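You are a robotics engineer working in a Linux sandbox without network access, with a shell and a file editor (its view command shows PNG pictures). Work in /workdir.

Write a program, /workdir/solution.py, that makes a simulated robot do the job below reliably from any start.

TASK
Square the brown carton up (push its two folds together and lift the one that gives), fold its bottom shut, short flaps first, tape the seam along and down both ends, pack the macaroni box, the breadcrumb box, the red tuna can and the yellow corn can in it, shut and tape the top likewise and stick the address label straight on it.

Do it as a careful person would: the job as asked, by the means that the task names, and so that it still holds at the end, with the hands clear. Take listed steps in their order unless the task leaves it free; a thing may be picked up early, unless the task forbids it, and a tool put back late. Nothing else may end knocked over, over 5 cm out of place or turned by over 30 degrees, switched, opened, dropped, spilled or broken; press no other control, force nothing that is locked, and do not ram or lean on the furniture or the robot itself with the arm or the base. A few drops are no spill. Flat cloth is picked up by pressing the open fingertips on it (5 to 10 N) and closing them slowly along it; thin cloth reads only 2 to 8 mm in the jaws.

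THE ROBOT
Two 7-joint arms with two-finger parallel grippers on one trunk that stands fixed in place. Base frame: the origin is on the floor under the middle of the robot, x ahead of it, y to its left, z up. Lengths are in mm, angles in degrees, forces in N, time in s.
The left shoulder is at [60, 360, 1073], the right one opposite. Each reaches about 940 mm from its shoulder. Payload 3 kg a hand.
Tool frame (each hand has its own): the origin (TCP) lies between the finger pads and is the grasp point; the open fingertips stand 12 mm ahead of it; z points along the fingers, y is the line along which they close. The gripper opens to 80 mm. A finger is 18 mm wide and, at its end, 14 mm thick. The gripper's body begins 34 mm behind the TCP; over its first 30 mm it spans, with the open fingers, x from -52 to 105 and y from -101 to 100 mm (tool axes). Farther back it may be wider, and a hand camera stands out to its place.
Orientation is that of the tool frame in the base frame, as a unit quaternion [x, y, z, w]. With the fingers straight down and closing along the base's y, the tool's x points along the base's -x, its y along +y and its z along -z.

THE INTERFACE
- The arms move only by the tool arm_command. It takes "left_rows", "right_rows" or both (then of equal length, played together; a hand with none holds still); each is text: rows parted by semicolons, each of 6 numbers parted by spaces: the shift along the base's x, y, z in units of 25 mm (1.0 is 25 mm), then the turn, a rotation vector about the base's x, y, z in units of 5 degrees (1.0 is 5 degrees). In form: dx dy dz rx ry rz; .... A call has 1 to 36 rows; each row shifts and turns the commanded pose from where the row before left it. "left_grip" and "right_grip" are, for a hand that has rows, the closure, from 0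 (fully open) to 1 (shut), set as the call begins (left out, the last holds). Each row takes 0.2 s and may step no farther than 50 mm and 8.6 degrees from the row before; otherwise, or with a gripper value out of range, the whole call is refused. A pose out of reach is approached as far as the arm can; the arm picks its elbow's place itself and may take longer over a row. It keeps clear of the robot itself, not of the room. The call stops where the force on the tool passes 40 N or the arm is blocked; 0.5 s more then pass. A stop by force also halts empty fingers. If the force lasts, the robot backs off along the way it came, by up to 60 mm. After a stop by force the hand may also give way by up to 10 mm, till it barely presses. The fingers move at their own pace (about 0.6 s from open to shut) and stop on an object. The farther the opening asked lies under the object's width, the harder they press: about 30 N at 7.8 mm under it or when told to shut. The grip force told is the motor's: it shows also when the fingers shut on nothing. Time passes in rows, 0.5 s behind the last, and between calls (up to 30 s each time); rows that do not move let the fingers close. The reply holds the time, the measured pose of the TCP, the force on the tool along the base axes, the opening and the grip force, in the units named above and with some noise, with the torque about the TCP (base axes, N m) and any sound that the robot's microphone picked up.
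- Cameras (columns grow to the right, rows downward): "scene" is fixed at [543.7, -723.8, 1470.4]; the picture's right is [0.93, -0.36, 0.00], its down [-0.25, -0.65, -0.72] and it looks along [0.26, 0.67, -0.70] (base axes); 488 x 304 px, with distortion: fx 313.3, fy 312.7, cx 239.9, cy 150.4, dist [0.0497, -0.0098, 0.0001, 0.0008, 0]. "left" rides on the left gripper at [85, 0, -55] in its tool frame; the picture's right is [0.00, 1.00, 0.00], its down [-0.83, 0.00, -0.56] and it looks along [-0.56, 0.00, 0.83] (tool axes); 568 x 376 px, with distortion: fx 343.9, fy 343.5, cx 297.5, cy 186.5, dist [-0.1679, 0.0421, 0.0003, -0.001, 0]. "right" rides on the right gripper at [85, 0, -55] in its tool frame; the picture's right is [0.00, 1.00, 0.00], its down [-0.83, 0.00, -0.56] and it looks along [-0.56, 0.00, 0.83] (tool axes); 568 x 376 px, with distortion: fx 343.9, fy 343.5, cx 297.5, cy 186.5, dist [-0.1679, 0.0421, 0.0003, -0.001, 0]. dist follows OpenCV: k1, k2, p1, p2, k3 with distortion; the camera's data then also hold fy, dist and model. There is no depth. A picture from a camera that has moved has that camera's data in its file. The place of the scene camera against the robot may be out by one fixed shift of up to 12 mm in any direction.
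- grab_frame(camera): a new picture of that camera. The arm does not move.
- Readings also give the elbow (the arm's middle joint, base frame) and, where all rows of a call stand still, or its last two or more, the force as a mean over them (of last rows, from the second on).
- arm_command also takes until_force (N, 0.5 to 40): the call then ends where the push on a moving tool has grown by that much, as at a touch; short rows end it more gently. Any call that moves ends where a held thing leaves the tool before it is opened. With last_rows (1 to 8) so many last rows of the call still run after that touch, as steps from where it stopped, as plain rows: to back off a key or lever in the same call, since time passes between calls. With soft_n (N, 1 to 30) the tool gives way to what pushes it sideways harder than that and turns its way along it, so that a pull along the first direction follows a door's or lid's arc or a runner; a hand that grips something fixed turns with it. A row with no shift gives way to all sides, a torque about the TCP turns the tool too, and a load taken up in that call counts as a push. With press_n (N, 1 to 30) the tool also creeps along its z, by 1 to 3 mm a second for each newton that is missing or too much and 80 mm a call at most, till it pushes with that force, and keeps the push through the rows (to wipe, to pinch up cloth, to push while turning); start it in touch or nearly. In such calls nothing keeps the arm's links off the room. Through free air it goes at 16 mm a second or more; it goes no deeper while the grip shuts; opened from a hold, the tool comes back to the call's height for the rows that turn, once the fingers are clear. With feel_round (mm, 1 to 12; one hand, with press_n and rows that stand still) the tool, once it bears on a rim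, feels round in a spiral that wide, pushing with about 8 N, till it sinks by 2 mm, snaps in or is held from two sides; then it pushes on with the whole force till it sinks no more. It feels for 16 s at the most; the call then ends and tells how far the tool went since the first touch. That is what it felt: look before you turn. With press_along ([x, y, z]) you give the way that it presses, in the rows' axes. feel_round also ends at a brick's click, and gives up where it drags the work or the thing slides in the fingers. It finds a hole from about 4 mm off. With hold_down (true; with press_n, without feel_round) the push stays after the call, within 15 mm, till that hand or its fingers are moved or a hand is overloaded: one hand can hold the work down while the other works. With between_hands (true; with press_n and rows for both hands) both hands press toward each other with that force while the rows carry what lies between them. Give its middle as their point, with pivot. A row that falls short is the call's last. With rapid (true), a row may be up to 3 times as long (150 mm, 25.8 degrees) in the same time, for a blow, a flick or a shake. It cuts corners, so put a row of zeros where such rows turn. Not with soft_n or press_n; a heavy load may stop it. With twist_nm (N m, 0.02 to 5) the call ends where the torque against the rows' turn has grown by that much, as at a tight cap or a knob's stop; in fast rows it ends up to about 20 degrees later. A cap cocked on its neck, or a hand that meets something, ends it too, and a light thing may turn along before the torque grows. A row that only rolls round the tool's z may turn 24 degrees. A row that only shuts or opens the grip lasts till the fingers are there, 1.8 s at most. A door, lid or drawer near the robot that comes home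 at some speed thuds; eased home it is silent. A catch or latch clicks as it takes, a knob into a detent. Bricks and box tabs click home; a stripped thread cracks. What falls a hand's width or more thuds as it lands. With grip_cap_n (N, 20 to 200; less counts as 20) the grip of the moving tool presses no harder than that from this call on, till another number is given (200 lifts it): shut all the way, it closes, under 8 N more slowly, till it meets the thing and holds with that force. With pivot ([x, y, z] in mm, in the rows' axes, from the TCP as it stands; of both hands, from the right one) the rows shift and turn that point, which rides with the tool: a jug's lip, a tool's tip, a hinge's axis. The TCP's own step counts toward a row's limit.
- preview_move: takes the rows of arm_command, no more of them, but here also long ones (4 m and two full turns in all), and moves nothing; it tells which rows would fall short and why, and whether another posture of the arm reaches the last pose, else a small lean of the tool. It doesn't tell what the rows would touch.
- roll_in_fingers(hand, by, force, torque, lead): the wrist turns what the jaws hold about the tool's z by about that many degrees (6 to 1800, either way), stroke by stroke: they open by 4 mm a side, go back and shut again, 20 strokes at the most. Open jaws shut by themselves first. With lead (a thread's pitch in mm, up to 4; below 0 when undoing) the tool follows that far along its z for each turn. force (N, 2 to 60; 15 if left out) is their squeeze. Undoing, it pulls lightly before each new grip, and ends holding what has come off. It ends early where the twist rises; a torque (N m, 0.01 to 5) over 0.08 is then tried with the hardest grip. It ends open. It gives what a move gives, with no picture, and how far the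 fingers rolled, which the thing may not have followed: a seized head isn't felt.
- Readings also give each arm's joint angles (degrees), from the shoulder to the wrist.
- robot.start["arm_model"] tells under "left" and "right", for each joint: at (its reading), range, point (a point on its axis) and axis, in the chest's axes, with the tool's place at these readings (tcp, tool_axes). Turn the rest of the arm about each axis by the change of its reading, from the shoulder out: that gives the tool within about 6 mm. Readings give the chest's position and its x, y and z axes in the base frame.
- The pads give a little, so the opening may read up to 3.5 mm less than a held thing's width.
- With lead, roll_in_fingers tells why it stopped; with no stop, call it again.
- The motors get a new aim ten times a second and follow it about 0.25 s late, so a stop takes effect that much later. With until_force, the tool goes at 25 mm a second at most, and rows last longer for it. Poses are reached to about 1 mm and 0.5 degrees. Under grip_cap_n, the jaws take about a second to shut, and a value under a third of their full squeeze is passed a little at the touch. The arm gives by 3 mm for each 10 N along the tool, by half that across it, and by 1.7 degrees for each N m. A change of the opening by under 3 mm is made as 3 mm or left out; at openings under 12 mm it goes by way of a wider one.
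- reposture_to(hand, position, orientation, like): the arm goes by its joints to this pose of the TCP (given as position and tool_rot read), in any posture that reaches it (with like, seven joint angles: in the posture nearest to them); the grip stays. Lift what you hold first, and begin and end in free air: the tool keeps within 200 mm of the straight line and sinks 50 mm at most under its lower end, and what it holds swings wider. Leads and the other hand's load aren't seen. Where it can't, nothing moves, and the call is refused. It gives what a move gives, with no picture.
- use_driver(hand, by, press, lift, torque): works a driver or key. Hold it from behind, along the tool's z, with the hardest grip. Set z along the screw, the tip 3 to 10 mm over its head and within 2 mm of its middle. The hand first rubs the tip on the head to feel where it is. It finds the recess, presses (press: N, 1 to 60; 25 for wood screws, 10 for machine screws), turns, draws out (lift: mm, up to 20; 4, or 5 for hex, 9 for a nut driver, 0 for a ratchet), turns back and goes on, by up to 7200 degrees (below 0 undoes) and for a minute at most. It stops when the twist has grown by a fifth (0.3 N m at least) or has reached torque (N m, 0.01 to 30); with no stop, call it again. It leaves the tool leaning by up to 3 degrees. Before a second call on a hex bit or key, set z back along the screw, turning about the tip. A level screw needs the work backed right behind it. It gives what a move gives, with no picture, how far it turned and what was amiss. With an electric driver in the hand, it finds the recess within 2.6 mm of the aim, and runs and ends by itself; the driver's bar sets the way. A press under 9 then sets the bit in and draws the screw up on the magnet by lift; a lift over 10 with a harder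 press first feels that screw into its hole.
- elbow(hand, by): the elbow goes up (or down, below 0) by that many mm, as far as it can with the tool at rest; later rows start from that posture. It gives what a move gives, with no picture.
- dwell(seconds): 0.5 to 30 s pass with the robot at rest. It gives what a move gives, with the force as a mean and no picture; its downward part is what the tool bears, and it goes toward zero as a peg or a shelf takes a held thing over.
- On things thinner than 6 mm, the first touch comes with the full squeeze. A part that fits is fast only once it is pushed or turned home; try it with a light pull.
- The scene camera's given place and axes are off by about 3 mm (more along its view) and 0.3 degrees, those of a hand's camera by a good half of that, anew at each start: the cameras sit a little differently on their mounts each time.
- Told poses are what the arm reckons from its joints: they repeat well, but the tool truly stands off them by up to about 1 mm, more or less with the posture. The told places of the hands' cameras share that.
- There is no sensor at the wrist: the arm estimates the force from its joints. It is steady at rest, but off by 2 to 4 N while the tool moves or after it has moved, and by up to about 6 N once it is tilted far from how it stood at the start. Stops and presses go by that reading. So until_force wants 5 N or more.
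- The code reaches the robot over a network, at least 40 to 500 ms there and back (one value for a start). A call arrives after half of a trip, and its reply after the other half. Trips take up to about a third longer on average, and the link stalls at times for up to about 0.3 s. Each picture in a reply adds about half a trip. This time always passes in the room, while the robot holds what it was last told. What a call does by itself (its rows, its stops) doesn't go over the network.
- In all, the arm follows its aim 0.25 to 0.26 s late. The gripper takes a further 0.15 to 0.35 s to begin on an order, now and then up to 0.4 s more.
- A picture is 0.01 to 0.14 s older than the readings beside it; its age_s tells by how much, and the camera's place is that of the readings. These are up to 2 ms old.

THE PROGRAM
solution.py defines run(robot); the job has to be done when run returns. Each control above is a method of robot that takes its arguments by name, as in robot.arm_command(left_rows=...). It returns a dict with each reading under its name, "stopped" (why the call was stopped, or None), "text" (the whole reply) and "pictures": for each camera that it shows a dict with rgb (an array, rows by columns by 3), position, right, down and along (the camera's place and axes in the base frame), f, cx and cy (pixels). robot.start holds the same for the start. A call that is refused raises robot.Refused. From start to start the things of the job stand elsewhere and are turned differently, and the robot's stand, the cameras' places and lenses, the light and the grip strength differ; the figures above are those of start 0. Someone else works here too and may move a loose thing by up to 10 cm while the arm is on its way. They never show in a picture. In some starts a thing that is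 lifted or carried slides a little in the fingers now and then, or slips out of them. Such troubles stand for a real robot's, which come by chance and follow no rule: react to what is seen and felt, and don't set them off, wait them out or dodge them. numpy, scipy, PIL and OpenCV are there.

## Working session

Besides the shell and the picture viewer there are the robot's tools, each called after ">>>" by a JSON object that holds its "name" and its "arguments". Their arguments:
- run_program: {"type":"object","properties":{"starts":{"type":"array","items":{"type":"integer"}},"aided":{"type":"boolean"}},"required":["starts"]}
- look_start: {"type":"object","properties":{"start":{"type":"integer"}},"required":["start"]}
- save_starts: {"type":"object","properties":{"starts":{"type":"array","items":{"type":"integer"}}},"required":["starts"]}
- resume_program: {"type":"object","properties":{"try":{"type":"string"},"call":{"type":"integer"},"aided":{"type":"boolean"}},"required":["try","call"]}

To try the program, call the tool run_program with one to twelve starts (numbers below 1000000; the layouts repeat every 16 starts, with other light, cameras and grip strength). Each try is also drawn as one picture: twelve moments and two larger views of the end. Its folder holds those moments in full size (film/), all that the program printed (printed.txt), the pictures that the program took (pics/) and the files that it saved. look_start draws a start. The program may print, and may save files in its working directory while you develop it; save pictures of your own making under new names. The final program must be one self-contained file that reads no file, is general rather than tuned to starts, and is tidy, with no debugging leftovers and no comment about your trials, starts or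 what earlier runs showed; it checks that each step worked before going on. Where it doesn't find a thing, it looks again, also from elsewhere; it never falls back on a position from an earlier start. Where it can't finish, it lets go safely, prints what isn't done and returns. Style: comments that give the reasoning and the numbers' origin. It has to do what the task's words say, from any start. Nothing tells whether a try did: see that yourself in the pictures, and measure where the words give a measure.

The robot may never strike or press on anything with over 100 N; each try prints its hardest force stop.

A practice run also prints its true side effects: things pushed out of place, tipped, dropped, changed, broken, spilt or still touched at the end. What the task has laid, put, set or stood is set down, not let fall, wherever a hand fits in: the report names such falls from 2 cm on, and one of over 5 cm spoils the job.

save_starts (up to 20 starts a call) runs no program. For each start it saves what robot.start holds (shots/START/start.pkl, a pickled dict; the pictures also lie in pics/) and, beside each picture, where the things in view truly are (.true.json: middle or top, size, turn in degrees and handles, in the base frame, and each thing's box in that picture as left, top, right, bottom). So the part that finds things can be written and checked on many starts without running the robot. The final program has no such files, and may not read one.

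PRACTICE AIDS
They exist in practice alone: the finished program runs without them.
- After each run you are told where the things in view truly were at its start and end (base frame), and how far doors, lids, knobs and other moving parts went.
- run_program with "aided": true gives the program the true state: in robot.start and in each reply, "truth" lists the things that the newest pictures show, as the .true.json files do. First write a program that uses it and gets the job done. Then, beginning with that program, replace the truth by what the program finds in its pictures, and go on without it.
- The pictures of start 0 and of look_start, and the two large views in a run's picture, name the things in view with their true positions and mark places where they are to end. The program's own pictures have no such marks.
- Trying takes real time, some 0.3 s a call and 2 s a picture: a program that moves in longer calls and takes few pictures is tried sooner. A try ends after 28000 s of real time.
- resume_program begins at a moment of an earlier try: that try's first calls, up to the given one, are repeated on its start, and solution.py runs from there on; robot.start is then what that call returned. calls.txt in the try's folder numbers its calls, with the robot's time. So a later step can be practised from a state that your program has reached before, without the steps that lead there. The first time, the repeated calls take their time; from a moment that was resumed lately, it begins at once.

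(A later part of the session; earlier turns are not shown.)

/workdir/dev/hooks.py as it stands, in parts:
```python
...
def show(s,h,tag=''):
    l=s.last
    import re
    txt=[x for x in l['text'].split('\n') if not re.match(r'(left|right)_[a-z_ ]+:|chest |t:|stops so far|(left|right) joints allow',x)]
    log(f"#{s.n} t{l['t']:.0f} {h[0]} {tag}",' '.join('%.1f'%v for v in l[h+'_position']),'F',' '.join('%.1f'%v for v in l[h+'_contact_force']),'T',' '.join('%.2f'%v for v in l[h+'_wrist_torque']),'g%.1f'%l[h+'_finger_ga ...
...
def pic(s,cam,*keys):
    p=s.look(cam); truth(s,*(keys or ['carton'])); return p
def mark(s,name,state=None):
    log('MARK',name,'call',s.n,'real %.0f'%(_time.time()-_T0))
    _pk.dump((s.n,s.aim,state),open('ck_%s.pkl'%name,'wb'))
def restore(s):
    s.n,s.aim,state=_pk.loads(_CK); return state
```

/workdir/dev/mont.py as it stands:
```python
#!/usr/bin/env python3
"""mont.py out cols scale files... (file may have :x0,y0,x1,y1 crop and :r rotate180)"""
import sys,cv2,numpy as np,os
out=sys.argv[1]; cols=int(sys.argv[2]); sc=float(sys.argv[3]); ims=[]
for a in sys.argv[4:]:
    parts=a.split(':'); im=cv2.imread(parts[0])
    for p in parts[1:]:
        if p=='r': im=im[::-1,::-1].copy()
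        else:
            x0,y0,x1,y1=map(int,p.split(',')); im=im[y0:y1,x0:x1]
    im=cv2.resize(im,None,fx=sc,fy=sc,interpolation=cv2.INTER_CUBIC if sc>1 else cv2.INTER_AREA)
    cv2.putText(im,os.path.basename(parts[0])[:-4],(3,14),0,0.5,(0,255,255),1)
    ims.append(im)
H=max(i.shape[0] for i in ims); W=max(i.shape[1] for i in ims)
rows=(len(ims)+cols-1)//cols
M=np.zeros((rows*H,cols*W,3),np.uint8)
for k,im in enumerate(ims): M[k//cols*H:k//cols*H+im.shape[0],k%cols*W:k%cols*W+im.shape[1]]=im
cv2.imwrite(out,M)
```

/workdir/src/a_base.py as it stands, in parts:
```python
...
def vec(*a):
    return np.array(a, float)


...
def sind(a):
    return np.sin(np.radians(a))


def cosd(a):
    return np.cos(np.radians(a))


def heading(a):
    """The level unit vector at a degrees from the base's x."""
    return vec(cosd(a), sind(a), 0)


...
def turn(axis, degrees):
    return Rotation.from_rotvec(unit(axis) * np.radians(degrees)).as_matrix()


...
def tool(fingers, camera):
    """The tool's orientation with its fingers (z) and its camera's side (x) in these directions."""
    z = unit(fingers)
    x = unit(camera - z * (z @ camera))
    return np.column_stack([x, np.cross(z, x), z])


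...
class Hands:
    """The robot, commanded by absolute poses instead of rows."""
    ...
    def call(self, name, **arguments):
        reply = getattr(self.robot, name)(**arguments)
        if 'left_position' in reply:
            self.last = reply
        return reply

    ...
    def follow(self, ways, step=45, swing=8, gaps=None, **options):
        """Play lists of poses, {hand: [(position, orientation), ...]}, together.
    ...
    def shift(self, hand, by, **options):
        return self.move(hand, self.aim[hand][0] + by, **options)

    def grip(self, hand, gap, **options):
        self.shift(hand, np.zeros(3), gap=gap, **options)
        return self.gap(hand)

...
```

>>> {"name": "resume_program", "arguments": {"try": "014_start11", "call": 36, "aided": true}}

```text
start 11: the program ran to its end; ended at 147 s after 28 calls; force stops 0; side effects: none; picture: runs/015_start11/film.png
truly, at the start (base frame, mm): brown carton middle [723.0, -125.0, 752.0], turned -90.0 degrees; macaroni box middle [917.0, -98.0, 770.0], turned 162.0 degrees; brown carton inside top [678.0, -125.0, 828.0], turned -90.0 degrees; breadcrumb box middle [922.0, -239.0, 767.0], turned 145.0 degrees; red tuna can middle [578.0, 109.0, 769.0], turned 2.0 degrees; yellow corn can middle [645.0, 199.0, 771.0], turned 38.0 degrees; address label middle [848.0, 145.0, 825.0], turned -90.0 degrees; brown carton back bottom flap middle [634.0, -275.0, 761.0], turned to 0.0 degrees (shut 90.0, open 0.0); brown carton back wall middle [723.0, -275.0, 761.0], turned to 178.0 degrees (shut 90.0, open 0.0); brown carton front bottom flap middle [634.0, -125.0, 752.0], turned to 0.0 degrees (shut 90.0, open 0.0); brown carton left bottom flap middle [638.0, -90.0,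 758.0], turned to 0.0 degrees (shut 90.0, open 0.0); brown carton back top flap middle [812.0, -275.0, 761.0], turned to 0.0 degrees (shut 90.0, open 0.0); brown carton left wall middle [723.0, -90.0, 758.0], turned to 2.0 degrees (shut 90.0, open 0.0); red tape gun middle [747.0, -496.0, 779.0], turned 10.0 degrees; brown carton front top flap middle [812.0, -125.0, 752.0], turned to 0.0 degrees (shut 90.0, open 0.0); label feeder middle [874.0, 145.0, 787.0], turned -90.0 degrees
truly, at the end (base frame, mm): brown carton middle [573.0, -128.0, 876.0], turned -89.0 degrees; macaroni box middle [917.0, -98.0, 770.0], turned 162.0 degrees; brown carton inside top [650.0, -128.0, 921.0], turned -89.0 degrees; breadcrumb box middle [922.0, -239.0, 767.0], turned 145.0 degrees; yellow corn can middle [645.0, 199.0, 771.0], turned 38.0 degrees; address label middle [848.0, 145.0, 825.0], turned -90.0 degrees; brown carton right bottom flap middle [650.0, -202.0, 932.0], turned to 77.2 degrees (shut 90.0, open 0.0); brown carton left bottom flap middle [649.0, -53.0, 932.0], turned to 77.1 degrees (shut 90.0, open 0.0); brown carton right wall middle [651.0, -239.0, 876.0], turned to 90.0 degrees (shut 90.0, open 0.0); brown carton left wall middle [649.0, -16.0, 876.0], turned to 90.0 degrees (shut 90.0, open 0.0); brown carton front bottom flap middle [573.0, -128.0, 965.0], turned to 0.0 degrees (shut 90.0, open 0.0); brown carton back bottom flap middle [727.0, -127.0, 965.0], turned to 0.0 degrees (shut 90.0, open 0.0); brown carton back wall middle [727.0, -127.0, 876.0], turned to 90.0 degrees (shut 90.0, open 0.0); brown carton right top flap middle [651.0, -239.0, 792.0], turned to -0.0 degrees (shut 90.0, open 0.0); brown carton left top flap middle [649.0, -16.0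, 792.0], turned to -0.0 degrees (shut 90.0, open 0.0); brown carton front top flap middle [573.0, -128.0, 788.0], turned to 0.3 degrees (shut 90.0, open 0.0)
truly, parts that move: brown carton back bottom flap turns from 90 (shut) to 0 (open) degrees: 0 at the start, 0 to 0 on the way, 0 at the end; brown carton back wall turns from 90 (shut) to 0 (open) degrees: 178 at the start, 45.2 to 178 on the way, 90 at the end; brown carton front bottom flap turns from 90 (shut) to 0 (open) degrees: 0 at the start, -0.1 to 0 on the way, 0 at the end; brown carton left bottom flap turns from 90 (shut) to 0 (open) degrees: 0 at the start, 0 to 128.1 on the way, 77.1 at the end; brown carton back top flap turns from 90 (shut) to 0 (open) degrees: 0 at the start, -0.3 to 0.5 on the way, 0.4 at the end; brown carton left wall turns from 90 (shut) to 0 (open) degrees: 2 at the start, 2 to 134.8 on the way, 90 at the end; brown carton front top flap turns from 90 (shut) to 0 (open) degrees: 0 at the start, 0 to 0.7 on the way, 0.3 at the end; brown carton right wall turns from 90 (shut) to 0 (open) degrees: 19.6 at the start, 19.6 to 134.8 on the way, 90 at the end
```

```bash
cd /workdir; R=$(dev/last); grep -v pic $R/log.txt | cut -c1-250 | sed 's/ q .*//'; cd $R/pics;  python3 ../../../dev/mont.py /tmp/m.png 2 1 $(ls *left.png | tail -1) $(ls *scene.png | tail -1)
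```

```text
#37 t72 l e1.3/0.4 650.4 6.6 982.6 F 1.7 1.6 -5.1 T -0.57 -0.13 -0.06 g50.0
#37 t72 r e0.3/0.3 649.7 -258.8 981.5 F -2.0 0.4 1.0 T -0.30 -0.24 -0.46 g50.0
#38 t74 l e5.9/0.1 650.4 -36.1 962.5 F 1.2 1.7 3.6 T -0.51 -0.17 -0.06 g50.0
#38 t74 r e4.0/0.3 649.6 -216.8 960.7 F -2.3 -1.0 9.2 T -0.43 -0.17 -0.47 g50.0
   TRUTH back b 0; front b 0; left b 51; right b 52
#40 t76 l e5.6/0.5 649.7 -36.0 946.1 F 2.1 -0.9 3.7 T -0.47 -0.02 -0.08 g50.0
#40 t76 r e3.9/0.6 649.2 -216.3 944.3 F -1.2 2.1 10.1 T -0.33 -0.17 -0.28 g50.0
   TRUTH back b 0; front b 0; left b 75; right b 78
#42 t78 l e7.3/0.6 650.3 -34.3 931.9 F 1.8 -1.4 3.6 T -0.46 -0.13 -0.14 g50.0
#42 t78 r e4.7/0.3 649.3 -218.6 929.3 F -1.5 4.6 7.3 T -0.24 -0.07 -0.24 g50.0
   TRUTH back b 0; front b 0; left b 106; right b 113
   TRUTH back b 0; front b 0; left b 106; right b 113
MARK held call 44 real 79
#46 t83 l e1.8/0.2 650.0 -30.5 969.0 F 0.9 0.9 -4.7 T -0.50 -0.20 -0.10 g50.0
#46 t83 r e1.0/0.1 649.1 -222.4 967.2 F -0.7 0.9 1.1 T -0.35 -0.05 -0.39 g50.0
   TRUTH back b 0; front b 0; left b 61; right b 65
#48 t85 l e4.8/0.2 650.6 -31.9 930.2 F 0.0 -1.4 2.5 T -0.53 -0.18 -0.04 g50.2
#48 t85 r e2.7/0.6 649.3 -220.4 928.0 F -1.3 2.3 6.0 T -0.29 -0.16 -0.32 g50.0
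   TRUTH back b 0; front b 0; left b 112; right b 116
#51 t97 l e1.3/0.4 650.6 -30.1 968.4 F 0.8 1.6 -4.6 T -0.48 -0.23 -0.10 g50.0
#51 t97 r e1.3/0.2 648.9 -221.9 966.6 F -1.8 -0.2 1.4 T -0.25 -0.21 -0.43 g50.0
   TRUTH back b 0; front b 0; left b 67; right b 70
#53 t99 l e5.0/0.2 650.4 -32.0 930.4 F 1.6 0.2 1.3 T -0.59 0.08 -0.09 g50.0
#53 t99 r e2.2/0.5 649.5 -220.4 927.5 F -0.9 2.3 6.2 T -0.23 -0.27 -0.23 g50.2
   TRUTH back b 0; front b 0; left b 113; right b 116
#56 t131 l e1.2/0.1 650.0 -30.7 968.3 F 1.9 0.7 -5.2 T -0.49 -0.08 -0.24 g50.0
#56 t131 r e1.5/0.2 648.8 -222.2 966.4 F -2.0 -0.4 1.6 T -0.30 -0.14 -0.50 g50.0
   TRUTH back b 0; front b 0; left b 67; right b 70
#58 t133 l e4.0/0.4 650.1 -31.4 929.6 F -0.5 0.4 2.1 T -0.57 -0.01 0.00 g50.2
#58 t133 r e2.1/0.5 649.5 -220.8 927.6 F -0.8 2.3 5.5 T -0.23 -0.23 -0.27 g50.0
   TRUTH back b 0; front b 0; left b 115; right b 116
#60 t134 l e4.2/0.8 650.4 -31.0 925.0 F -1.0 -0.2 3.0 T -0.57 -0.09 0.07 g50.2
#60 t134 r e2.5/0.6 649.1 -221.5 923.2 F 0.1 3.8 6.0 T -0.29 -0.20 -0.26 g50.0
   TRUTH back b 0; front b 0; left b 128; right b 128
#63 t147 l e1.0/0.2 650.1 10.2 988.2 F 0.5 1.0 -4.4 T -0.50 -0.20 -0.05 g50.0
#63 t147 r e0.7/0.3 649.4 -262.1 986.9 F -1.0 0.0 0.9 T -0.25 -0.12 -0.38 g50.0
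   TRUTH back W 90@[727, -127, 876]; back b 0; back t 0; brown carton [573, -128, 876] y-89 t90; front b 0; front t 0; left W 90@[649, -16, 876]; left b 77; right b 77; right t -0
MARK short call 64 real 204
```

View /tmp/m.png

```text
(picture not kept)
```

```bash
cd /workdir; cat > dev/f5.py <<'E'
DOWN=tool(-Z,-X)
SIDE={L:1,R:-1}
def side_tool(h,pitch): return tool(vec(0,-SIDE[h]*cosd(pitch),-sind(pitch)),Z)
def run(robot):
    b=Hands(robot); restore(b)
    c=vec(650,-127.5,980); c1=vec(668,-127.5,980)
    b.follow({L:[(vec(600,120,1050),side_tool(L,40))],R:[(vec(600,-300,1060),side_tool(R,60))]})
    def G(a): return c+(c1-c)*a/90-heading(a)*77,turn(Z,a)@tool(-Z,Y)
    b.follow({R:[(G(0)[0]+Z*60,G(0)[1]),G(0)]},gaps={R:30}); b.grip(R,0)
    b.follow({R:[G(a) for a in range(0,91,6)]}); pic(b,'scene','carton')
    b.grip(R,30); b.shift(R,Z*60)
    c=vec(668,-127.5,927)
    def P(h,u,w,p):
        rot=side_tool(h,p)
        return c+vec(0,SIDE[h]*(75-u),w)-12*rot[:,2]+9*rot[:,0],rot
    def go(pts,**k): b.follow({h:[P(h,*q) for q in pts] for h in (L,R)},**k)
    go([(-50,110,22),(-15,50,22)],gaps={L:60,R:60})
    mark(b,'radial')
    go([(-4,50,22),(8,49,22)],step=6); pic(b,'scene','bottom')
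    go([(20,45,22)],step=6); pic(b,'scene','bottom')
    go([(30,35,22),(34,15,24)],step=8); pic(b,'scene','bottom')
    go([(34,-2,24)],step=6); pic(b,'scene','bottom'); b.call('dwell',seconds=5)
    go([(30,40,22),(-20,70,22)],step=15); pic(b,'scene','carton')
    mark(b,'long')
    rot=turn(Y,-35)@DOWN
    def H(w): return c+vec(-85,0,w)-12*rot[:,2]-9*rot[:,0],rot
    b.follow({R:[(vec(640,-400,1000),side_tool(R,50))],L:[(vec(560,-20,1080),DOWN)]},gaps={L:80})
    b.follow({L:[H(70),H(25)]})
    b.follow({L:[H(-2)]},step=8); pic(b,'scene','bottom'); pic(b,L,'bottom')
    mark(b,'hold')
E
dev/b f5.py 15 short
```

```text
015_start11 MARK short call 64 real 204
```

>>> {"name": "resume_program", "arguments": {"try": "015_start11", "call": 64, "aided": true}}

```text
start 11: the program ran to its end; ended at 182 s after 24 calls; force stops 3, the hardest at 51 N; side effects: kit carton left bottom is still touched; kit carton back bottom is still touched; picture: runs/016_start11/film.png
truly, at the start (base frame, mm): brown carton middle [723.0, -125.0, 752.0], turned -90.0 degrees; macaroni box middle [917.0, -98.0, 770.0], turned 162.0 degrees; brown carton inside top [678.0, -125.0, 828.0], turned -90.0 degrees; breadcrumb box middle [922.0, -239.0, 767.0], turned 145.0 degrees; red tuna can middle [578.0, 109.0, 769.0], turned 2.0 degrees; yellow corn can middle [645.0, 199.0, 771.0], turned 38.0 degrees; address label middle [848.0, 145.0, 825.0], turned -90.0 degrees; brown carton back bottom flap middle [634.0, -275.0, 761.0], turned to 0.0 degrees (shut 90.0, open 0.0); brown carton back wall middle [723.0, -275.0, 761.0], turned to 178.0 degrees (shut 90.0, open 0.0); brown carton front bottom flap middle [634.0, -125.0, 752.0], turned to 0.0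 degrees (shut 90.0, open 0.0); brown carton left bottom flap middle [638.0, -90.0, 758.0], turned to 0.0 degrees (shut 90.0, open 0.0); brown carton back top flap middle [812.0, -275.0, 761.0], turned to 0.0 degrees (shut 90.0, open 0.0); brown carton left wall middle [723.0, -90.0, 758.0], turned to 2.0 degrees (shut 90.0, open 0.0); red tape gun middle [747.0, -496.0, 779.0], turned 10.0 degrees; brown carton front top flap middle [812.0, -125.0, 752.0], turned to 0.0 degrees (shut 90.0, open 0.0); label feeder middle [874.0, 145.0, 787.0], turned -90.0 degrees
truly, at the end (base frame, mm): brown carton middle [684.0, -216.0, 876.0], turned 0.0 degrees; macaroni box middle [917.0, -98.0, 770.0], turned 162.0 degrees; brown carton inside top [684.0, -139.0, 921.0], turned 0.0 degrees; breadcrumb box middle [922.0, -239.0, 767.0], turned 145.0 degrees; red tuna can middle [578.0, 109.0, 769.0], turned 2.0 degrees; yellow corn can middle [645.0, 199.0, 771.0], turned 38.0 degrees; address label middle [848.0, 145.0, 825.0], turned -90.0 degrees; brown carton left bottom flap middle [610.0, -139.0, 929.0], turned to 81.0 degrees (shut 90.0, open 0.0); brown carton left wall middle [573.0, -138.0, 876.0], turned to 89.8 degrees (shut 90.0, open 0.0); brown carton back bottom flap middle [685.0, -62.0, 965.0], turned to 0.7 degrees (shut 90.0, open 0.0); brown carton front bottom flap middle [684.0, -215.0, 965.0], turned to 0.9 degrees (shut 90.0, open 0.0); brown carton back wall middle [685.0, -62.0, 876.0], turned to 90.2 degrees (shut 90.0, open 0.0); brown carton left top flap middle [573.0, -138.0, 792.0], turned to -0.0 degrees (shut 90.0, open 0.0); brown carton right bottom flap middle [759.0, -139.0, 932.0], turned to 76.5 degrees (shut 90.0, open 0.0); brown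 carton back top flap middle [685.0, -62.0, 788.0], turned to 0.3 degrees (shut 90.0, open 0.0); brown carton front top flap middle [684.0, -215.0, 788.0], turned to 0.8 degrees (shut 90.0, open 0.0)
truly, parts that move: brown carton back bottom flap turns from 90 (shut) to 0 (open) degrees: 0 at the start, -0.5 to 13.8 on the way, 0.7 at the end; brown carton back wall turns from 90 (shut) to 0 (open) degrees: 178 at the start, 88.8 to 178 on the way, 90.2 at the end; brown carton front bottom flap turns from 90 (shut) to 0 (open) degrees: 0 at the start, 0 to 13.8 on the way, 0.9 at the end; brown carton left bottom flap turns from 90 (shut) to 0 (open) degrees: 0 at the start, 0 to 128.1 on the way, 81 at the end; brown carton back top flap turns from 90 (shut) to 0 (open) degrees: 0 at the start, -0.3 to 0.6 on the way, 0.3 at the end; brown carton left wall turns from 90 (shut) to 0 (open) degrees: 2 at the start, 2 to 91.2 on the way, 89.8 at the end; brown carton front top flap turns from 90 (shut) to 0 (open) degrees: 0 at the start, 0 to 1 on the way, 0.8 at the end; brown carton right wall turns from 90 (shut) to 0 (open) degrees: 89.3 at the start, 87.4 to 91.2 on the way, 89.8 at the end
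```

```bash
cd /workdir; R=$(dev/last); grep -v pic $R/log.txt | cut -c1-250 | sed 's/ T .* g/ g/'; cd $R/pics;  python3 ../../../dev/mont.py /tmp/m.png 2 1 $(ls *left.png | tail -1) $(ls *scene.png | tail -1)
```

```text
#65 t148 l e1.0/0.2 599.7 120.0 1051.0 F 0.5 1.1 -3.3 g50.0 q 49 7 -37 120 65 62 63 
#65 t148 r e1.0/0.2 599.0 -300.0 1060.0 F -1.7 0.6 1.0 g50.0 q -1 0 -1 121 34 63 70 
#66 t150 r e1.3/0.3 571.7 -127.3 979.9 F -0.3 -0.8 1.8 g30.0 q 12 8 11 122 -2 49 115 
#67 t151 r e1.9/0.3 571.4 -127.2 979.0 F -0.5 -0.7 1.2 g3.1 q 12 8 11 122 -2 49 115 
#68 t155 r e1.6/0.2 666.6 -204.5 979.3 F -0.4 -1.3 -0.9 g3.0 q 1 19 14 107 -5 54 18 
   TRUTH back W 93@[673, -52, 876]; back b 0; back t 0; front b 0; left W 87@[558, -128, 877]; left b 77; left t -0; right W 87@[782, -128, 877]; right b 77; right t -0
#70 t157 r e1.2/0.3 667.5 -204.4 978.9 F -0.3 -1.2 -1.3 g30.0 q 1 19 14 106 -5 54 18 
#71 t158 r e1.4/0.2 666.7 -205.0 1040.1 F 0.1 -1.5 0.1 g30.0 q 0 15 14 103 -4 62 17 
#72 t161 l e2.2/0.2 669.2 -30.1 991.6 F 0.8 1.7 -3.4 g60.0 q 43 33 -26 99 96 69 55 
#72 t161 r e1.6/0.4 666.4 -225.2 989.8 F -2.5 0.0 1.3 g60.0 q -16 25 14 109 67 73 48 
MARK radial call 72 real 181
#73 t163 l e2.9/0.3 669.0 -50.1 989.2 F -3.4 7.7 -4.2 g60.4 q 44 35 -25 97 96 68 56 
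#73 t163 r e5.3/0.6 669.0 -207.4 988.5 F 2.3 -6.1 0.8 g60.5 q -14 25 14 109 68 71 49 
   TRUTH back b 13; front b 13; left b 78; right b 78
#75 t164 l e13.3/0.5 670.3 -52.3 989.0 F -7.1 25.3 2.3 g60.7 q 43 35 -25 96 96 68 56 
#75 t164 r e16.5/1.0 670.6 -206.3 987.9 F 2.7 -23.0 6.2 g60.6 q -14 25 14 109 68 70 49 
   TRUTH back b 14; front b 14; left b 78; right b 78
#77 t166 l e44.1/2.9 672.3 -50.8 988.6 F 1.7 7.6 -1.2 g60.1 q 44 36 -26 96 97 70 56 stopped in row 3 (left hand): the force on the tool passed its limit at 51 N (the readings are from after the stop); the commanded pose is now the 
#77 t166 r e46.7/2.8 672.5 -208.9 987.8 F -1.9 -4.1 4.5 g60.1 q -14 25 14 108 68 71 49 stopped in row 3 (left hand): the force on the tool passed its limit at 51 N (the readings are from after the stop); the commanded pose is now 
   TRUTH back b 12; front b 12; left b 77; right b 77
#79 t168 l e54.1/3.2 676.2 -49.6 982.6 F 1.2 5.7 -4.1 g60.0 q 43 37 -25 95 97 70 56 stopped in row 6 (right hand): the force on the tool passed its limit at 45 N (the readings are from after the stop); the commanded pose is now th
#79 t168 r e55.6/2.4 675.7 -211.9 979.7 F -2.8 -3.1 4.9 g60.2 q -14 27 14 108 68 71 48 stopped in row 6 (right hand): the force on the tool passed its limit at 45 N (the readings are from after the stop); the commanded pose is now
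   TRUTH back b 12; front b 11; left b 77; right b 77
#82 t175 l e36.5/1.0 675.5 -47.9 982.7 F 0.7 5.3 -5.7 g60.0 q 42 36 -25 95 96 69 56 stopped in row 4 (left hand): the force on the tool passed its limit at 43 N (the readings are from after the stop); the commanded pose is now the
#82 t175 r e36.2/1.4 673.7 -210.5 980.0 F -2.2 -4.3 1.9 g60.1 q -14 26 14 108 68 70 48 stopped in row 4 (left hand): the force on the tool passed its limit at 43 N (the readings are from after the stop); the commanded pose is now 
   TRUTH back W 90@[677, -52, 876]; back b 12; back t 1; brown carton [673, -205, 877] y-1 t90; front b 11; front t 0; left W 90@[563, -126, 877]; left b 77; right W 90@[787, -131, 877]; right b 77; right t -0
MARK long call 83 real 210
#84 t178 r e3.0/0.6 640.4 -397.1 999.3 F -0.8 -0.4 -0.4 g60.0 q -17 16 3 110 40 70 55 
#84 t178 l e2.0/0.9 561.0 -21.7 1080.5 F 0.3 -0.5 -2.1 g80.0 q 72 16 -39 99 12 67 29 
#85 t180 l e2.5/0.4 584.1 -129.8 967.6 F -0.9 0.0 2.0 g80.0 q 86 36 -46 106 -3 23 55 
#86 t181 l e3.0/0.5 585.0 -129.3 941.9 F -0.8 1.1 2.5 g80.0 q 85 39 -44 106 -2 20 55 
   TRUTH back b 1; front b 1; left b 81; right b 76
   TRUTH back b 1; front b 1; left b 81; right b 76
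MARK hold call 88 real 221
```

View /tmp/m.png

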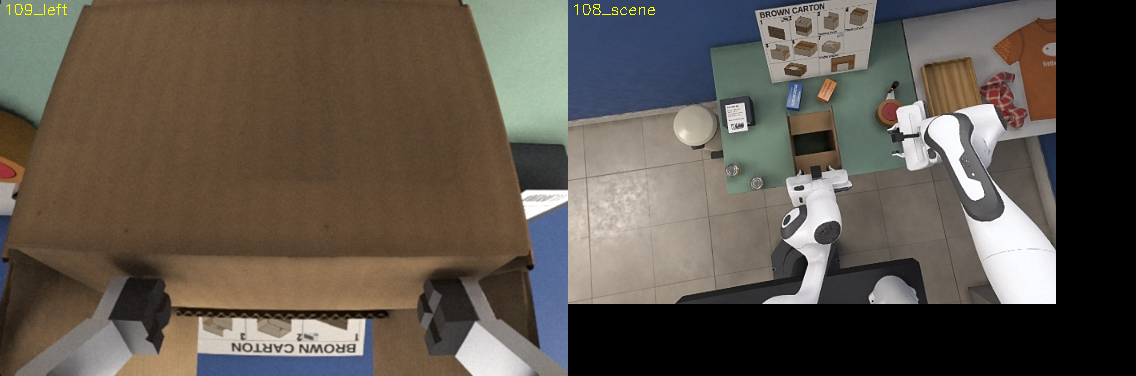

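```bash
cd /workdir; cat > dev/f6.py <<'E'
DOWN=tool(-Z,-X)
SIDE={L:1,R:-1}
def side_tool(h,pitch): return tool(vec(0,-SIDE[h]*cosd(pitch),-sind(pitch)),Z)
def run(robot):
    b=Hands(robot); restore(b)
    c=vec(670,-128,927)
    def P(h,u,w,p,x=-60):
        rot=side_tool(h,p)
        return c+vec(x,SIDE[h]*(75-u),w)-12*rot[:,2]+9*rot[:,0],rot
    def A(w,s=3): return P(R,75+s,w,63,0)
    b.follow({R:[P(R,-30,130,22,0),A(120)],L:[P(L,-25,45,22)]},gaps={L:30,R:80})
    b.follow({R:[A(45)]}); pic(b,'scene','bottom')
    b.follow({R:[A(-1)]},step=10); pic(b,'scene','bottom'); pic(b,R,'bottom')
    b.follow({L:[P(L,-4,45,22),P(L,18,41,22)]},step=8); pic(b,'scene','bottom')
    b.follow({L:[P(L,34,27,22)]},step=8); pic(b,'scene','bottom')
    b.follow({R:[A(40,-8),A(120,-8)]},step=20); pic(b,'scene','bottom')
    b.follow({L:[P(L,40,12,22),P(L,40,-2,22)]},step=8); pic(b,'scene','bottom')
    b.follow({R:[P(R,-40,130,30),P(R,-15,45,22)]},gaps={R:30})
    b.follow({R:[P(R,-4,45,22),P(R,18,41,22),P(R,34,27,22),P(R,40,12,22),P(R,40,-2,22)]},step=10); pic(b,'scene','carton')
    b.call('dwell',seconds=5)
    b.follow({h:[P(h,34,30,22),P(h,-20,70,22)] for h in (L,R)},step=15); pic(b,'scene','carton')
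    mark(b,'long')
    rot=turn(Y,-35)@DOWN
    def H(w): return c+vec(-85,0,w)-12*rot[:,2]-9*rot[:,0],rot
    b.follow({R:[(vec(640,-400,1000),side_tool(R,50))],L:[(vec(560,-20,1080),DOWN)]},gaps={L:80})
    b.follow({L:[H(70),H(35)]})
    b.follow({L:[H(-2)]},step=8); pic(b,'scene','bottom'); pic(b,L,'bottom')
    mark(b,'hold')
E
dev/b f6.py 16 radial
```

```text
016_start11 MARK radial call 72 real 181
```

>>> {"name": "resume_program", "arguments": {"try": "016_start11", "call": 72, "aided": true}}

```text
start 11: the program ran to its end; ended at 194 s after 25 calls; force stops 5, the hardest at 52 N; side effects: kit carton back bottom is still touched; picture: runs/017_start11/film.png
truly, at the start (base frame, mm): brown carton middle [723.0, -125.0, 752.0], turned -90.0 degrees; macaroni box middle [917.0, -98.0, 770.0], turned 162.0 degrees; brown carton inside top [678.0, -125.0, 828.0], turned -90.0 degrees; breadcrumb box middle [922.0, -239.0, 767.0], turned 145.0 degrees; red tuna can middle [578.0, 109.0, 769.0], turned 2.0 degrees; yellow corn can middle [645.0, 199.0, 771.0], turned 38.0 degrees; address label middle [848.0, 145.0, 825.0], turned -90.0 degrees; brown carton back bottom flap middle [634.0, -275.0, 761.0], turned to 0.0 degrees (shut 90.0, open 0.0); brown carton back wall middle [723.0, -275.0, 761.0], turned to 178.0 degrees (shut 90.0, open 0.0); brown carton front bottom flap middle [634.0, -125.0, 752.0], turned to 0.0 degrees (shut 90.0, open 0.0); brown carton left bottom flap middle [638.0, -90.0, 758.0], turned to 0.0 degrees (shut 90.0, open 0.0); brown carton back top flap middle [812.0, -275.0, 761.0], turned to 0.0 degrees (shut 90.0, open 0.0); brown carton left wall middle [723.0, -90.0, 758.0], turned to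 2.0 degrees (shut 90.0, open 0.0); red tape gun middle [747.0, -496.0, 779.0], turned 10.0 degrees; brown carton front top flap middle [812.0, -125.0, 752.0], turned to 0.0 degrees (shut 90.0, open 0.0); label feeder middle [874.0, 145.0, 787.0], turned -90.0 degrees
truly, at the end (base frame, mm): brown carton middle [678.0, -243.0, 876.0], turned -1.0 degrees; macaroni box middle [917.0, -98.0, 770.0], turned 162.0 degrees; brown carton inside top [680.0, -166.0, 921.0], turned -1.0 degrees; breadcrumb box middle [922.0, -239.0, 767.0], turned 145.0 degrees; red tuna can middle [578.0, 109.0, 769.0], turned 2.0 degrees; yellow corn can middle [645.0, 199.0, 771.0], turned 38.0 degrees; address label middle [848.0, 145.0, 825.0], turned -90.0 degrees; brown carton left bottom flap middle [606.0, -164.0, 932.0], turned to 76.5 degrees (shut 90.0, open 0.0); brown carton back bottom flap middle [683.0, -90.0, 965.0], turned to 1.0 degrees (shut 90.0, open 0.0); brown carton left wall middle [569.0, -163.0, 876.0], turned to 89.5 degrees (shut 90.0, open 0.0); brown carton front bottom flap middle [678.0, -243.0, 965.0], turned to -0.5 degrees (shut 90.0, open 0.0); brown carton back wall middle [683.0, -89.0, 876.0], turned to 90.5 degrees (shut 90.0, open 0.0); brown carton right bottom flap middle [755.0, -167.0, 932.0], turned to 76.6 degrees (shut 90.0, open 0.0); brown carton left top flap middle [569.0, -163.0, 792.0], turned to -0.0 degrees (shut 90.0, open 0.0); brown carton right wall middle [792.0, -168.0, 876.0], turned to 89.5 degrees (shut 90.0, open 0.0); brown carton front top flap middle [678.0, -242.0, 788.0], turned to 1.2 degrees (shut 90.0, open 0.0)
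truly, parts that move: brown carton back bottom flap turns from 90 (shut) to 0 (open) degrees: 0 at the start, 0 to 5.9 on the way, 1 at the end; brown carton back wall turns from 90 (shut) to 0 (open) degrees: 178 at the start, 88.9 to 178 on the way, 90.5 at the end; brown carton front bottom flap turns from 90 (shut) to 0 (open) degrees: 0 at the start, -1.6 to 10.9 on the way, -0.5 at the end; brown carton left bottom flap turns from 90 (shut) to 0 (open) degrees: 0 at the start, 0 to 89.6 on the way, 76.5 at the end; brown carton back top flap turns from 90 (shut) to 0 (open) degrees: 0 at the start, -0.8 to 1.5 on the way, 0.7 at the end; brown carton left wall turns from 90 (shut) to 0 (open) degrees: 2 at the start, 2 to 91.1 on the way, 89.5 at the end; brown carton front top flap turns from 90 (shut) to 0 (open) degrees: 0 at the start, -0.4 to 2.1 on the way, 1.2 at the end; brown carton right bottom flap turns from 90 (shut) to 0 (open) degrees: 77.2 at the start, 76.6 to 89.6 on the way, 76.6 at the end
```

```bash
cd /workdir; R=$(dev/last); grep -v pic $R/log.txt | cut -c1-250 | sed 's/ T .* g/ g/'; cd $R/pics;  python3 ../../../dev/mont.py /tmp/m.png 3 0.8 $(ls *right.png | tail -1) $(ls *left.png | tail -1) $(ls *scene.png | tail -1)
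```

```text
#73 t164 r e2.3/0.3 669.0 -124.3 1060.9 F -1.1 1.1 0.9 g80.0 q 3 15 13 103 27 56 91 
#73 t164 l e1.1/0.2 610.4 -20.6 985.8 F 0.7 0.8 -5.1 g30.0 q 48 25 -28 112 97 67 49 
#74 t166 r e1.4/0.3 668.7 -122.7 986.2 F -0.5 0.2 1.2 g80.0 q 3 20 13 107 28 48 87 
   TRUTH back b 0; front b 0; left b 77; right b 77
#76 t168 r e1.1/0.2 669.2 -123.2 940.8 F -0.7 0.4 3.0 g80.0 q 4 24 13 108 30 43 84 
   TRUTH back b -0; front b -2; left b 90; right b 90
   TRUTH back b -0; front b -2; left b 90; right b 90
#79 t170 l e1.4/0.3 610.5 -62.5 981.9 F 0.6 3.4 -2.9 g29.9 q 49 28 -25 108 100 64 51 
   TRUTH back b 6; front b -1; left b 89; right b 89
#81 t171 l e1.7/0.3 611.1 -78.5 967.9 F 2.2 2.1 -2.2 g30.1 q 49 30 -24 106 101 63 50 
   TRUTH back b 5; front b -1; left b 89; right b 89
#83 t174 r e1.5/0.1 669.3 -134.8 1061.8 F -1.0 -0.5 -0.6 g80.0 q 3 15 12 103 27 57 90 
   TRUTH back b 1; front b -1; left b 77; right b 84
#85 t175 l e1.5/0.2 611.0 -85.2 939.0 F 0.6 1.0 -3.6 g30.0 q 48 34 -22 105 103 63 48 
   TRUTH back b 1; front b -1; left b 77; right b 84
#87 t178 r e19.6/1.6 609.6 -231.5 1003.6 F -1.5 -0.6 6.2 g30.1 q -13 14 9 121 69 74 45 stopped in row 7 (right hand): the force on the tool passed its limit at 40 N (the readings are from after the stop); the commanded pose is now
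#88 t179 r e78.8/3.7 610.3 -217.9 1001.0 F -2.4 -1.8 7.2 g29.9 q -12 14 10 122 71 71 42 stopped in row 5 (right hand): the force on the tool passed its limit at 48 N (the readings are from after the stop); the commanded pose is no
   TRUTH back W 89@[671, -96, 876]; back b 1; back t 2; brown carton [693, -248, 876] y7 t90; front b 7; front t 1; left W 91@[571, -186, 876]; left b 77; left t -0; right W 91@[793, -158, 876]; right b 77; right t -0
#91 t186 l e79.3/0.8 611.3 -78.9 951.4 F 2.9 3.3 -5.0 g30.2 q 48 32 -22 106 102 62 49 stopped in row 4 (right hand): the force on the tool passed its limit at 52 N (the readings are from after the stop); the commanded pose is now 
#91 t186 r e29.2/4.0 612.2 -203.7 999.1 F -1.1 -2.2 5.9 g30.0 q -11 14 11 122 72 70 43 stopped in row 4 (right hand): the force on the tool passed its limit at 52 N (the readings are from after the stop); the commanded pose is now
   TRUTH back W 90@[680, -89, 876]; back b 4; back t 0; brown carton [694, -242, 876] y5 t90; front b 11; front t -0; left W 90@[576, -175, 876]; left b 77; left t -0; right W 90@[799, -156, 877]; right b 78; right t -0
MARK long call 92 real 68
#93 t190 r e1.8/1.1 640.9 -398.7 999.2 F -1.3 0.1 0.8 g30.1 q -15 16 0 109 41 71 55 
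#93 t190 l e2.4/0.3 559.6 -21.8 1078.4 F 1.1 -0.6 -1.0 g80.0 q 71 16 -37 99 10 67 30 
#94 t192 l e33.3/1.4 584.0 -132.1 1010.0 F 0.0 0.3 4.5 g80.0 q 87 32 -46 104 -8 29 56 stopped in row 6 (left hand): the force on the tool passed its limit at 40 N (the readings are from after the stop); the commanded pose is now the
#95 t193 l e69.3/2.6 584.5 -133.5 1009.1 F -0.9 -0.2 1.3 g80.0 q 87 33 -46 103 -9 30 57 stopped in row 4 (left hand): the force on the tool passed its limit at 49 N (the readings are from after the stop); the commanded pose is now t
   TRUTH back b 1; front b -0; left b 76; right b 77
   TRUTH back b 1; front b -0; left b 76; right b 77
MARK hold call 97 real 84
```

View /tmp/m.png

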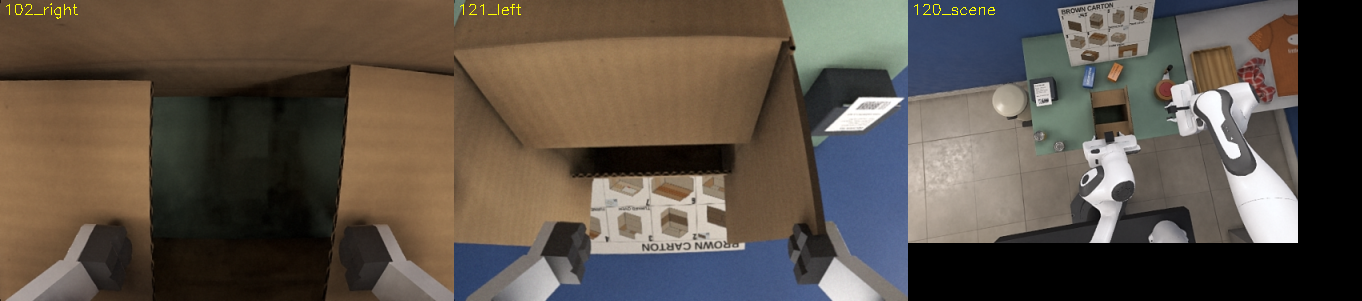

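```bash
cd /workdir; python3 - <<'E'
s=open('dev/f6.py').read()
a=s.index("    b.follow({R:[P(R,-30,130"); z=s.index("    b.call('dwell',seconds=5)")
s=s[:a]+'''    b.follow({R:[P(R,-30,130,22,0),A(120)],L:[P(L,-25,70,14)]},gaps={L:40,R:80})
    b.follow({R:[A(45)]})
    b.follow({R:[A(-8)]},step=10)
    b.follow({L:[P(L,-5,68,14),P(L,16,53,14)]},step=6); pic(b,'scene','carton')
    b.follow({L:[P(L,34,27,16)]},step=6); pic(b,'scene','carton'); pic(b,R,'bottom')
    b.follow({R:[A(40,-8),A(120,-8)]},step=20); pic(b,'scene','bottom')
    b.follow({L:[P(L,40,12,22),P(L,40,-2,22)]},step=8); pic(b,'scene','carton')
    b.follow({R:[P(R,-50,130,30),P(R,-25,68,22)]},gaps={R:40})
    b.follow({R:[P(R,-5,68,22),P(R,16,53,22),P(R,34,27,22),P(R,40,12,22),P(R,40,-2,22)]},step=8); pic(b,'scene','carton')
'''+s[z:]
s=s.replace('x=-60','x=-55')
open('dev/f6.py','w').write(s)
E
dev/b f6.py 16 radial
```

```text
016_start11 MARK radial call 72 real 181
```

>>> {"name": "resume_program", "arguments": {"try": "016_start11", "call": 72, "aided": true}}

```text
start 11: the program ran to its end; ended at 195 s after 23 calls; force stops 4, the hardest at 58 N; side effects: kit carton back bottom is still touched; picture: runs/018_start11/film.png
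truly, at the start (base frame, mm): brown carton middle [723.0, -125.0, 752.0], turned -90.0 degrees; macaroni box middle [917.0, -98.0, 770.0], turned 162.0 degrees; brown carton inside top [678.0, -125.0, 828.0], turned -90.0 degrees; breadcrumb box middle [922.0, -239.0, 767.0], turned 145.0 degrees; red tuna can middle [578.0, 109.0, 769.0], turned 2.0 degrees; yellow corn can middle [645.0, 199.0, 771.0], turned 38.0 degrees; address label middle [848.0, 145.0, 825.0], turned -90.0 degrees; brown carton back bottom flap middle [634.0, -275.0, 761.0], turned to 0.0 degrees (shut 90.0, open 0.0); brown carton back wall middle [723.0, -275.0, 761.0], turned to 178.0 degrees (shut 90.0, open 0.0); brown carton front bottom flap middle [634.0, -125.0, 752.0], turned to 0.0 degrees (shut 90.0, open 0.0); brown carton left bottom flap middle [638.0, -90.0, 758.0], turned to 0.0 degrees (shut 90.0, open 0.0); brown carton back top flap middle [812.0, -275.0, 761.0], turned to 0.0 degrees (shut 90.0, open 0.0); brown carton left wall middle [723.0, -90.0, 758.0], turned to 2.0 degrees (shut 90.0, open 0.0); red tape gun middle [747.0, -496.0, 779.0], turned 10.0 degrees; brown carton front top flap middle [812.0, -125.0, 752.0], turned to 0.0 degrees (shut 90.0, open 0.0); label feeder middle [874.0, 145.0, 787.0], turned -90.0 degrees
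truly, at the end (base frame, mm): brown carton middle [678.0, -245.0, 877.0], turned 15.0 degrees; macaroni box middle [917.0, -98.0, 770.0], turned 162.0 degrees; brown carton inside top [657.0, -171.0, 921.0], turned 15.0 degrees; breadcrumb box middle [922.0, -239.0, 767.0], turned 145.0 degrees; red tuna can middle [578.0, 109.0, 769.0], turned 2.0 degrees; yellow corn can middle [645.0, 199.0, 771.0], turned 38.0 degrees; address label middle [848.0, 145.0, 825.0], turned -90.0 degrees; brown carton back bottom flap middle [641.0, -96.0, 965.0], turned to 0.4 degrees (shut 90.0, open 0.0); brown carton left bottom flap middle [587.0, -191.0, 932.0], turned to 76.5 degrees (shut 90.0, open 0.0); brown carton back wall middle [641.0, -96.0, 876.0], turned to 91.5 degrees (shut 90.0, open 0.0); brown carton left wall middle [551.0, -200.0, 877.0], turned to 88.5 degrees (shut 90.0, open 0.0); brown carton front bottom flap middle [678.0, -245.0, 965.0], turned to -1.0 degrees (shut 90.0, open 0.0); brown carton right bottom flap middle [731.0, -150.0, 932.0], turned to 76.6 degrees (shut 90.0, open 0.0); brown carton left top flap middle [551.0, -200.0, 792.0], turned to -0.0 degrees (shut 90.0, open 0.0); brown carton back top flap middle [641.0, -96.0, 788.0], turned to 0.7 degrees (shut 90.0, open 0.0); brown carton right wall middle [767.0, -141.0, 877.0], turned to 88.5 degrees (shut 90.0, open 0.0)
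truly, parts that move: brown carton back bottom flap turns from 90 (shut) to 0 (open) degrees: 0 at the start, 0 to 14.6 on the way, 0.4 at the end; brown carton back wall turns from 90 (shut) to 0 (open) degrees: 178 at the start, 89.3 to 178 on the way, 91.5 at the end; brown carton front bottom flap turns from 90 (shut) to 0 (open) degrees: 0 at the start, -2 to 8.5 on the way, -1 at the end; brown carton left bottom flap turns from 90 (shut) to 0 (open) degrees: 0 at the start, 0 to 96 on the way, 76.5 at the end; brown carton back top flap turns from 90 (shut) to 0 (open) degrees: 0 at the start, -3.4 to 1.3 on the way, 0.7 at the end; brown carton left wall turns from 90 (shut) to 0 (open) degrees: 2 at the start, 2 to 90.7 on the way, 88.5 at the end; brown carton front top flap turns from 90 (shut) to 0 (open) degrees: 0 at the start, -0.9 to 0.7 on the way, 0.7 at the end; brown carton right bottom flap turns from 90 (shut) to 0 (open) degrees: 77.1 at the start, 76.6 to 95.7 on the way, 76.6 at the end
```

```bash
cd /workdir; R=$(dev/last); grep -v pic $R/log.txt | cut -c1-250 | sed 's/ T .* g/ g/'; cd $R/pics;  python3 ../../../dev/mont.py /tmp/m.png 3 0.8 $(ls *right.png | tail -1) $(ls *left.png | tail -1) $(ls *scene.png | tail -1)
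```

```text
#73 t164 r e1.2/0.4 669.3 -123.3 1061.4 F -1.1 1.2 1.1 g80.0 q 3 15 13 103 27 56 91 
#73 t164 l e1.4/0.1 615.7 -18.7 1009.8 F 0.8 0.9 -5.4 g40.0 q 45 25 -26 112 101 73 47 
#74 t165 r e1.2/0.4 669.5 -123.0 985.9 F -0.4 -0.9 0.8 g80.0 q 3 20 13 107 29 48 87 
#75 t167 r e1.3/0.3 669.0 -123.3 934.0 F -0.3 -0.2 4.0 g80.0 q 4 25 13 108 30 43 84 
#76 t169 l e3.1/0.4 616.7 -57.6 993.4 F 1.5 4.7 0.3 g40.0 q 46 28 -24 109 105 70 47 
   TRUTH back W 93@[674, -58, 876]; back b 12; back t -1; brown carton [669, -212, 876] y1 t90; front b -1; left W 87@[560, -136, 876]; left b 96; left t -0; right W 87@[783, -134, 876]; right b 95
#78 t171 l e6.1/1.0 617.1 -75.4 971.1 F 1.5 7.1 4.2 g40.0 q 46 31 -22 107 106 68 46 
   TRUTH back W 93@[673, -76, 876]; back b 15; back t -3; brown carton [675, -230, 876] y3 t90; front b -1; left W 87@[562, -159, 876]; left b 95; left t -0; right W 87@[785, -146, 876]; right b 95
   TRUTH back b 15; front b -1; left b 95; right b 95
#81 t174 r e1.4/0.3 668.8 -134.1 1062.0 F -1.0 -0.1 0.6 g80.0 q 3 15 12 103 27 57 90 
   TRUTH back b 1; front b -1; left b 77; right b 85
#83 t175 l e1.3/0.3 615.9 -85.9 938.6 F -0.1 1.1 -4.6 g40.0 q 48 34 -22 104 103 63 48 
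   TRUTH back W 92@[671, -100, 876]; back b 1; back t -1; brown carton [684, -253, 876] y7 t90; front b -1; left W 88@[566, -190, 876]; left b 77; left t -0; right b 84
#85 t177 r e1.2/0.4 614.5 -236.8 1007.9 F -1.7 -0.1 1.5 g40.0 q -13 15 9 119 68 76 46 
#86 t180 r e66.1/4.2 615.9 -193.8 999.8 F -2.4 -1.6 6.2 g40.0 q -10 14 11 121 71 68 45 stopped in row 10 (right hand): the force on the tool passed its limit at 46 N (the readings are from after the stop); the commanded pose is now
   TRUTH back W 89@[671, -96, 876]; back b 1; back t 0; brown carton [686, -249, 876] y5 t90; front b 8; left W 91@[567, -182, 876]; left b 77; left t -0; right b 77
#89 t187 l e79.8/0.6 615.8 -79.8 951.6 F 1.3 4.2 -3.7 g40.1 q 48 32 -22 105 102 62 49 stopped in row 3 (right hand): the force on the tool passed its limit at 58 N (the readings are from after the stop); the commanded pose is now t
#89 t187 r e43.8/4.1 617.2 -188.3 999.2 F -1.4 -2.7 5.1 g40.0 q -9 14 11 121 71 67 46 stopped in row 3 (right hand): the force on the tool passed its limit at 58 N (the readings are from after the stop); the commanded pose is now 
   TRUTH back W 89@[676, -92, 877]; back b 4; back t 1; brown carton [687, -246, 877] y3 t90; front b 8; front t -1; left W 91@[570, -176, 876]; left b 77; left t -0; right b 77
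MARK long call 90 real 28
#91 t190 r e1.9/1.1 639.1 -398.5 999.3 F -0.2 0.7 0.4 g40.0 q -15 16 0 110 41 71 54 
#91 t190 l e1.0/0.2 559.3 -20.6 1079.6 F -0.2 0.5 -1.4 g80.0 q 70 16 -37 99 10 67 30 
#92 t192 l e6.0/0.1 585.6 -129.2 982.9 F 0.7 -0.6 0.6 g80.0 q 85 34 -45 105 -7 25 56 stopped in row 6 (left hand): the force on the tool passed its limit at 40 N (the readings are from after the stop); the commanded pose is now the
#93 t194 l e42.4/1.7 585.6 -133.0 982.1 F -0.8 -0.7 2.2 g80.0 q 83 34 -42 104 -5 26 55 stopped in row 5 (left hand): the force on the tool passed its limit at 53 N (the readings are from after the stop); the commanded pose is now t
   TRUTH back b 1; front b -1; left b 76; right b 77
   TRUTH back b 1; front b -1; left b 76; right b 77
MARK hold call 95 real 36
```

View /tmp/m.png

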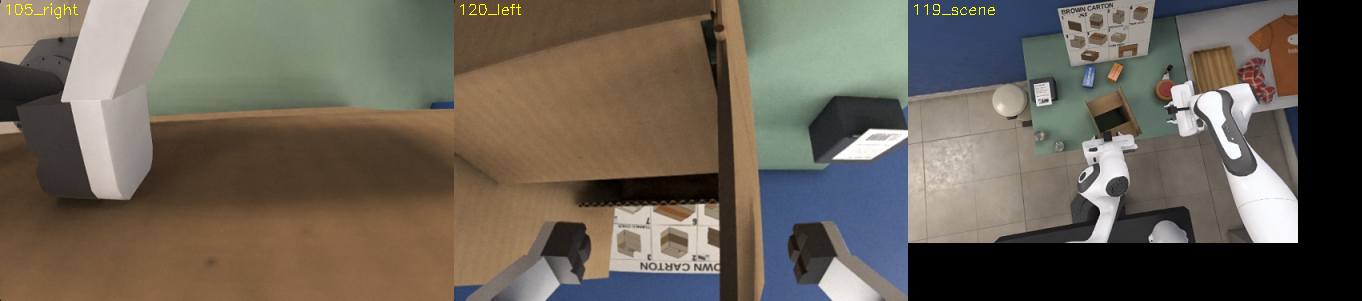

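```bash
cd /workdir; cat >> dev/hooks.py <<'E'
def tv(s,name):
    for t in s.last.get('truth',[]):
        if t['name']=='brown carton '+name or t['name']==name: return t
E
cat > dev/f7.py <<'E'
DOWN=tool(-Z,-X)
SIDE={L:1,R:-1}
def side_tool(h,pitch): return tool(vec(0,-SIDE[h]*cosd(pitch),-sind(pitch)),Z)
def run(robot):
    b=Hands(robot); restore(b)
    c=vec(670,-128,927)
    def P(h,u,w,p,x=0):
        rot=side_tool(h,p)
        return c+vec(x,SIDE[h]*(75-u),w)-12*rot[:,2]+9*rot[:,0],rot
    def F(h,u,w):   # fingertip's outer edge, camera outward
        rot=turn(X,-SIDE[h]*8)@tool(-Z,Y*SIDE[h])
        return c+vec(0,SIDE[h]*(75-u),w)-12*rot[:,2]-9*rot[:,0],rot
    b.follow({h:[P(h,-60,150,45)] for h in (L,R)},gaps={L:50,R:50})
    b.follow({h:[(F(h,-60,150)[0],turn(X,-SIDE[h]*8)@DOWN),F(h,-20,130),F(h,8,95),F(h,8,58)] for h in (L,R)})
    for a in (10,20,40,65):
        b.follow({h:[F(h,-58*sind(a),58*cosd(a))] for h in (L,R)},step=8); pic(b,'scene','bottom')
    b.call('dwell',seconds=3)
    b.follow({h:[F(h,-20,70),F(h,-30,130)] for h in (L,R)}); pic(b,'scene','carton')
    mark(b,'flared')
    b.follow({h:[(F(h,-100,140)[0],turn(X,-SIDE[h]*8)@DOWN),P(h,-100,100,10)] for h in (L,R)})
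    b.follow({L:[P(L,-70,35,10)],R:[P(R,-70,-25,10),P(R,-4.5,-25,10)]})
    for a in (-15,0,12):
        b.follow({L:[P(L,58*sind(a)-3.5,58*cosd(a),10)]},step=8); b.call('dwell',seconds=3); pic(b,'scene','bottom'); show(b,R)
        b.follow({L:[P(L,-55,42,10)]}); pic(b,'scene','carton')
    mark(b,'unflared')
E
dev/b f7.py 16 radial
```

```text
016_start11 MARK radial call 72 real 181
```

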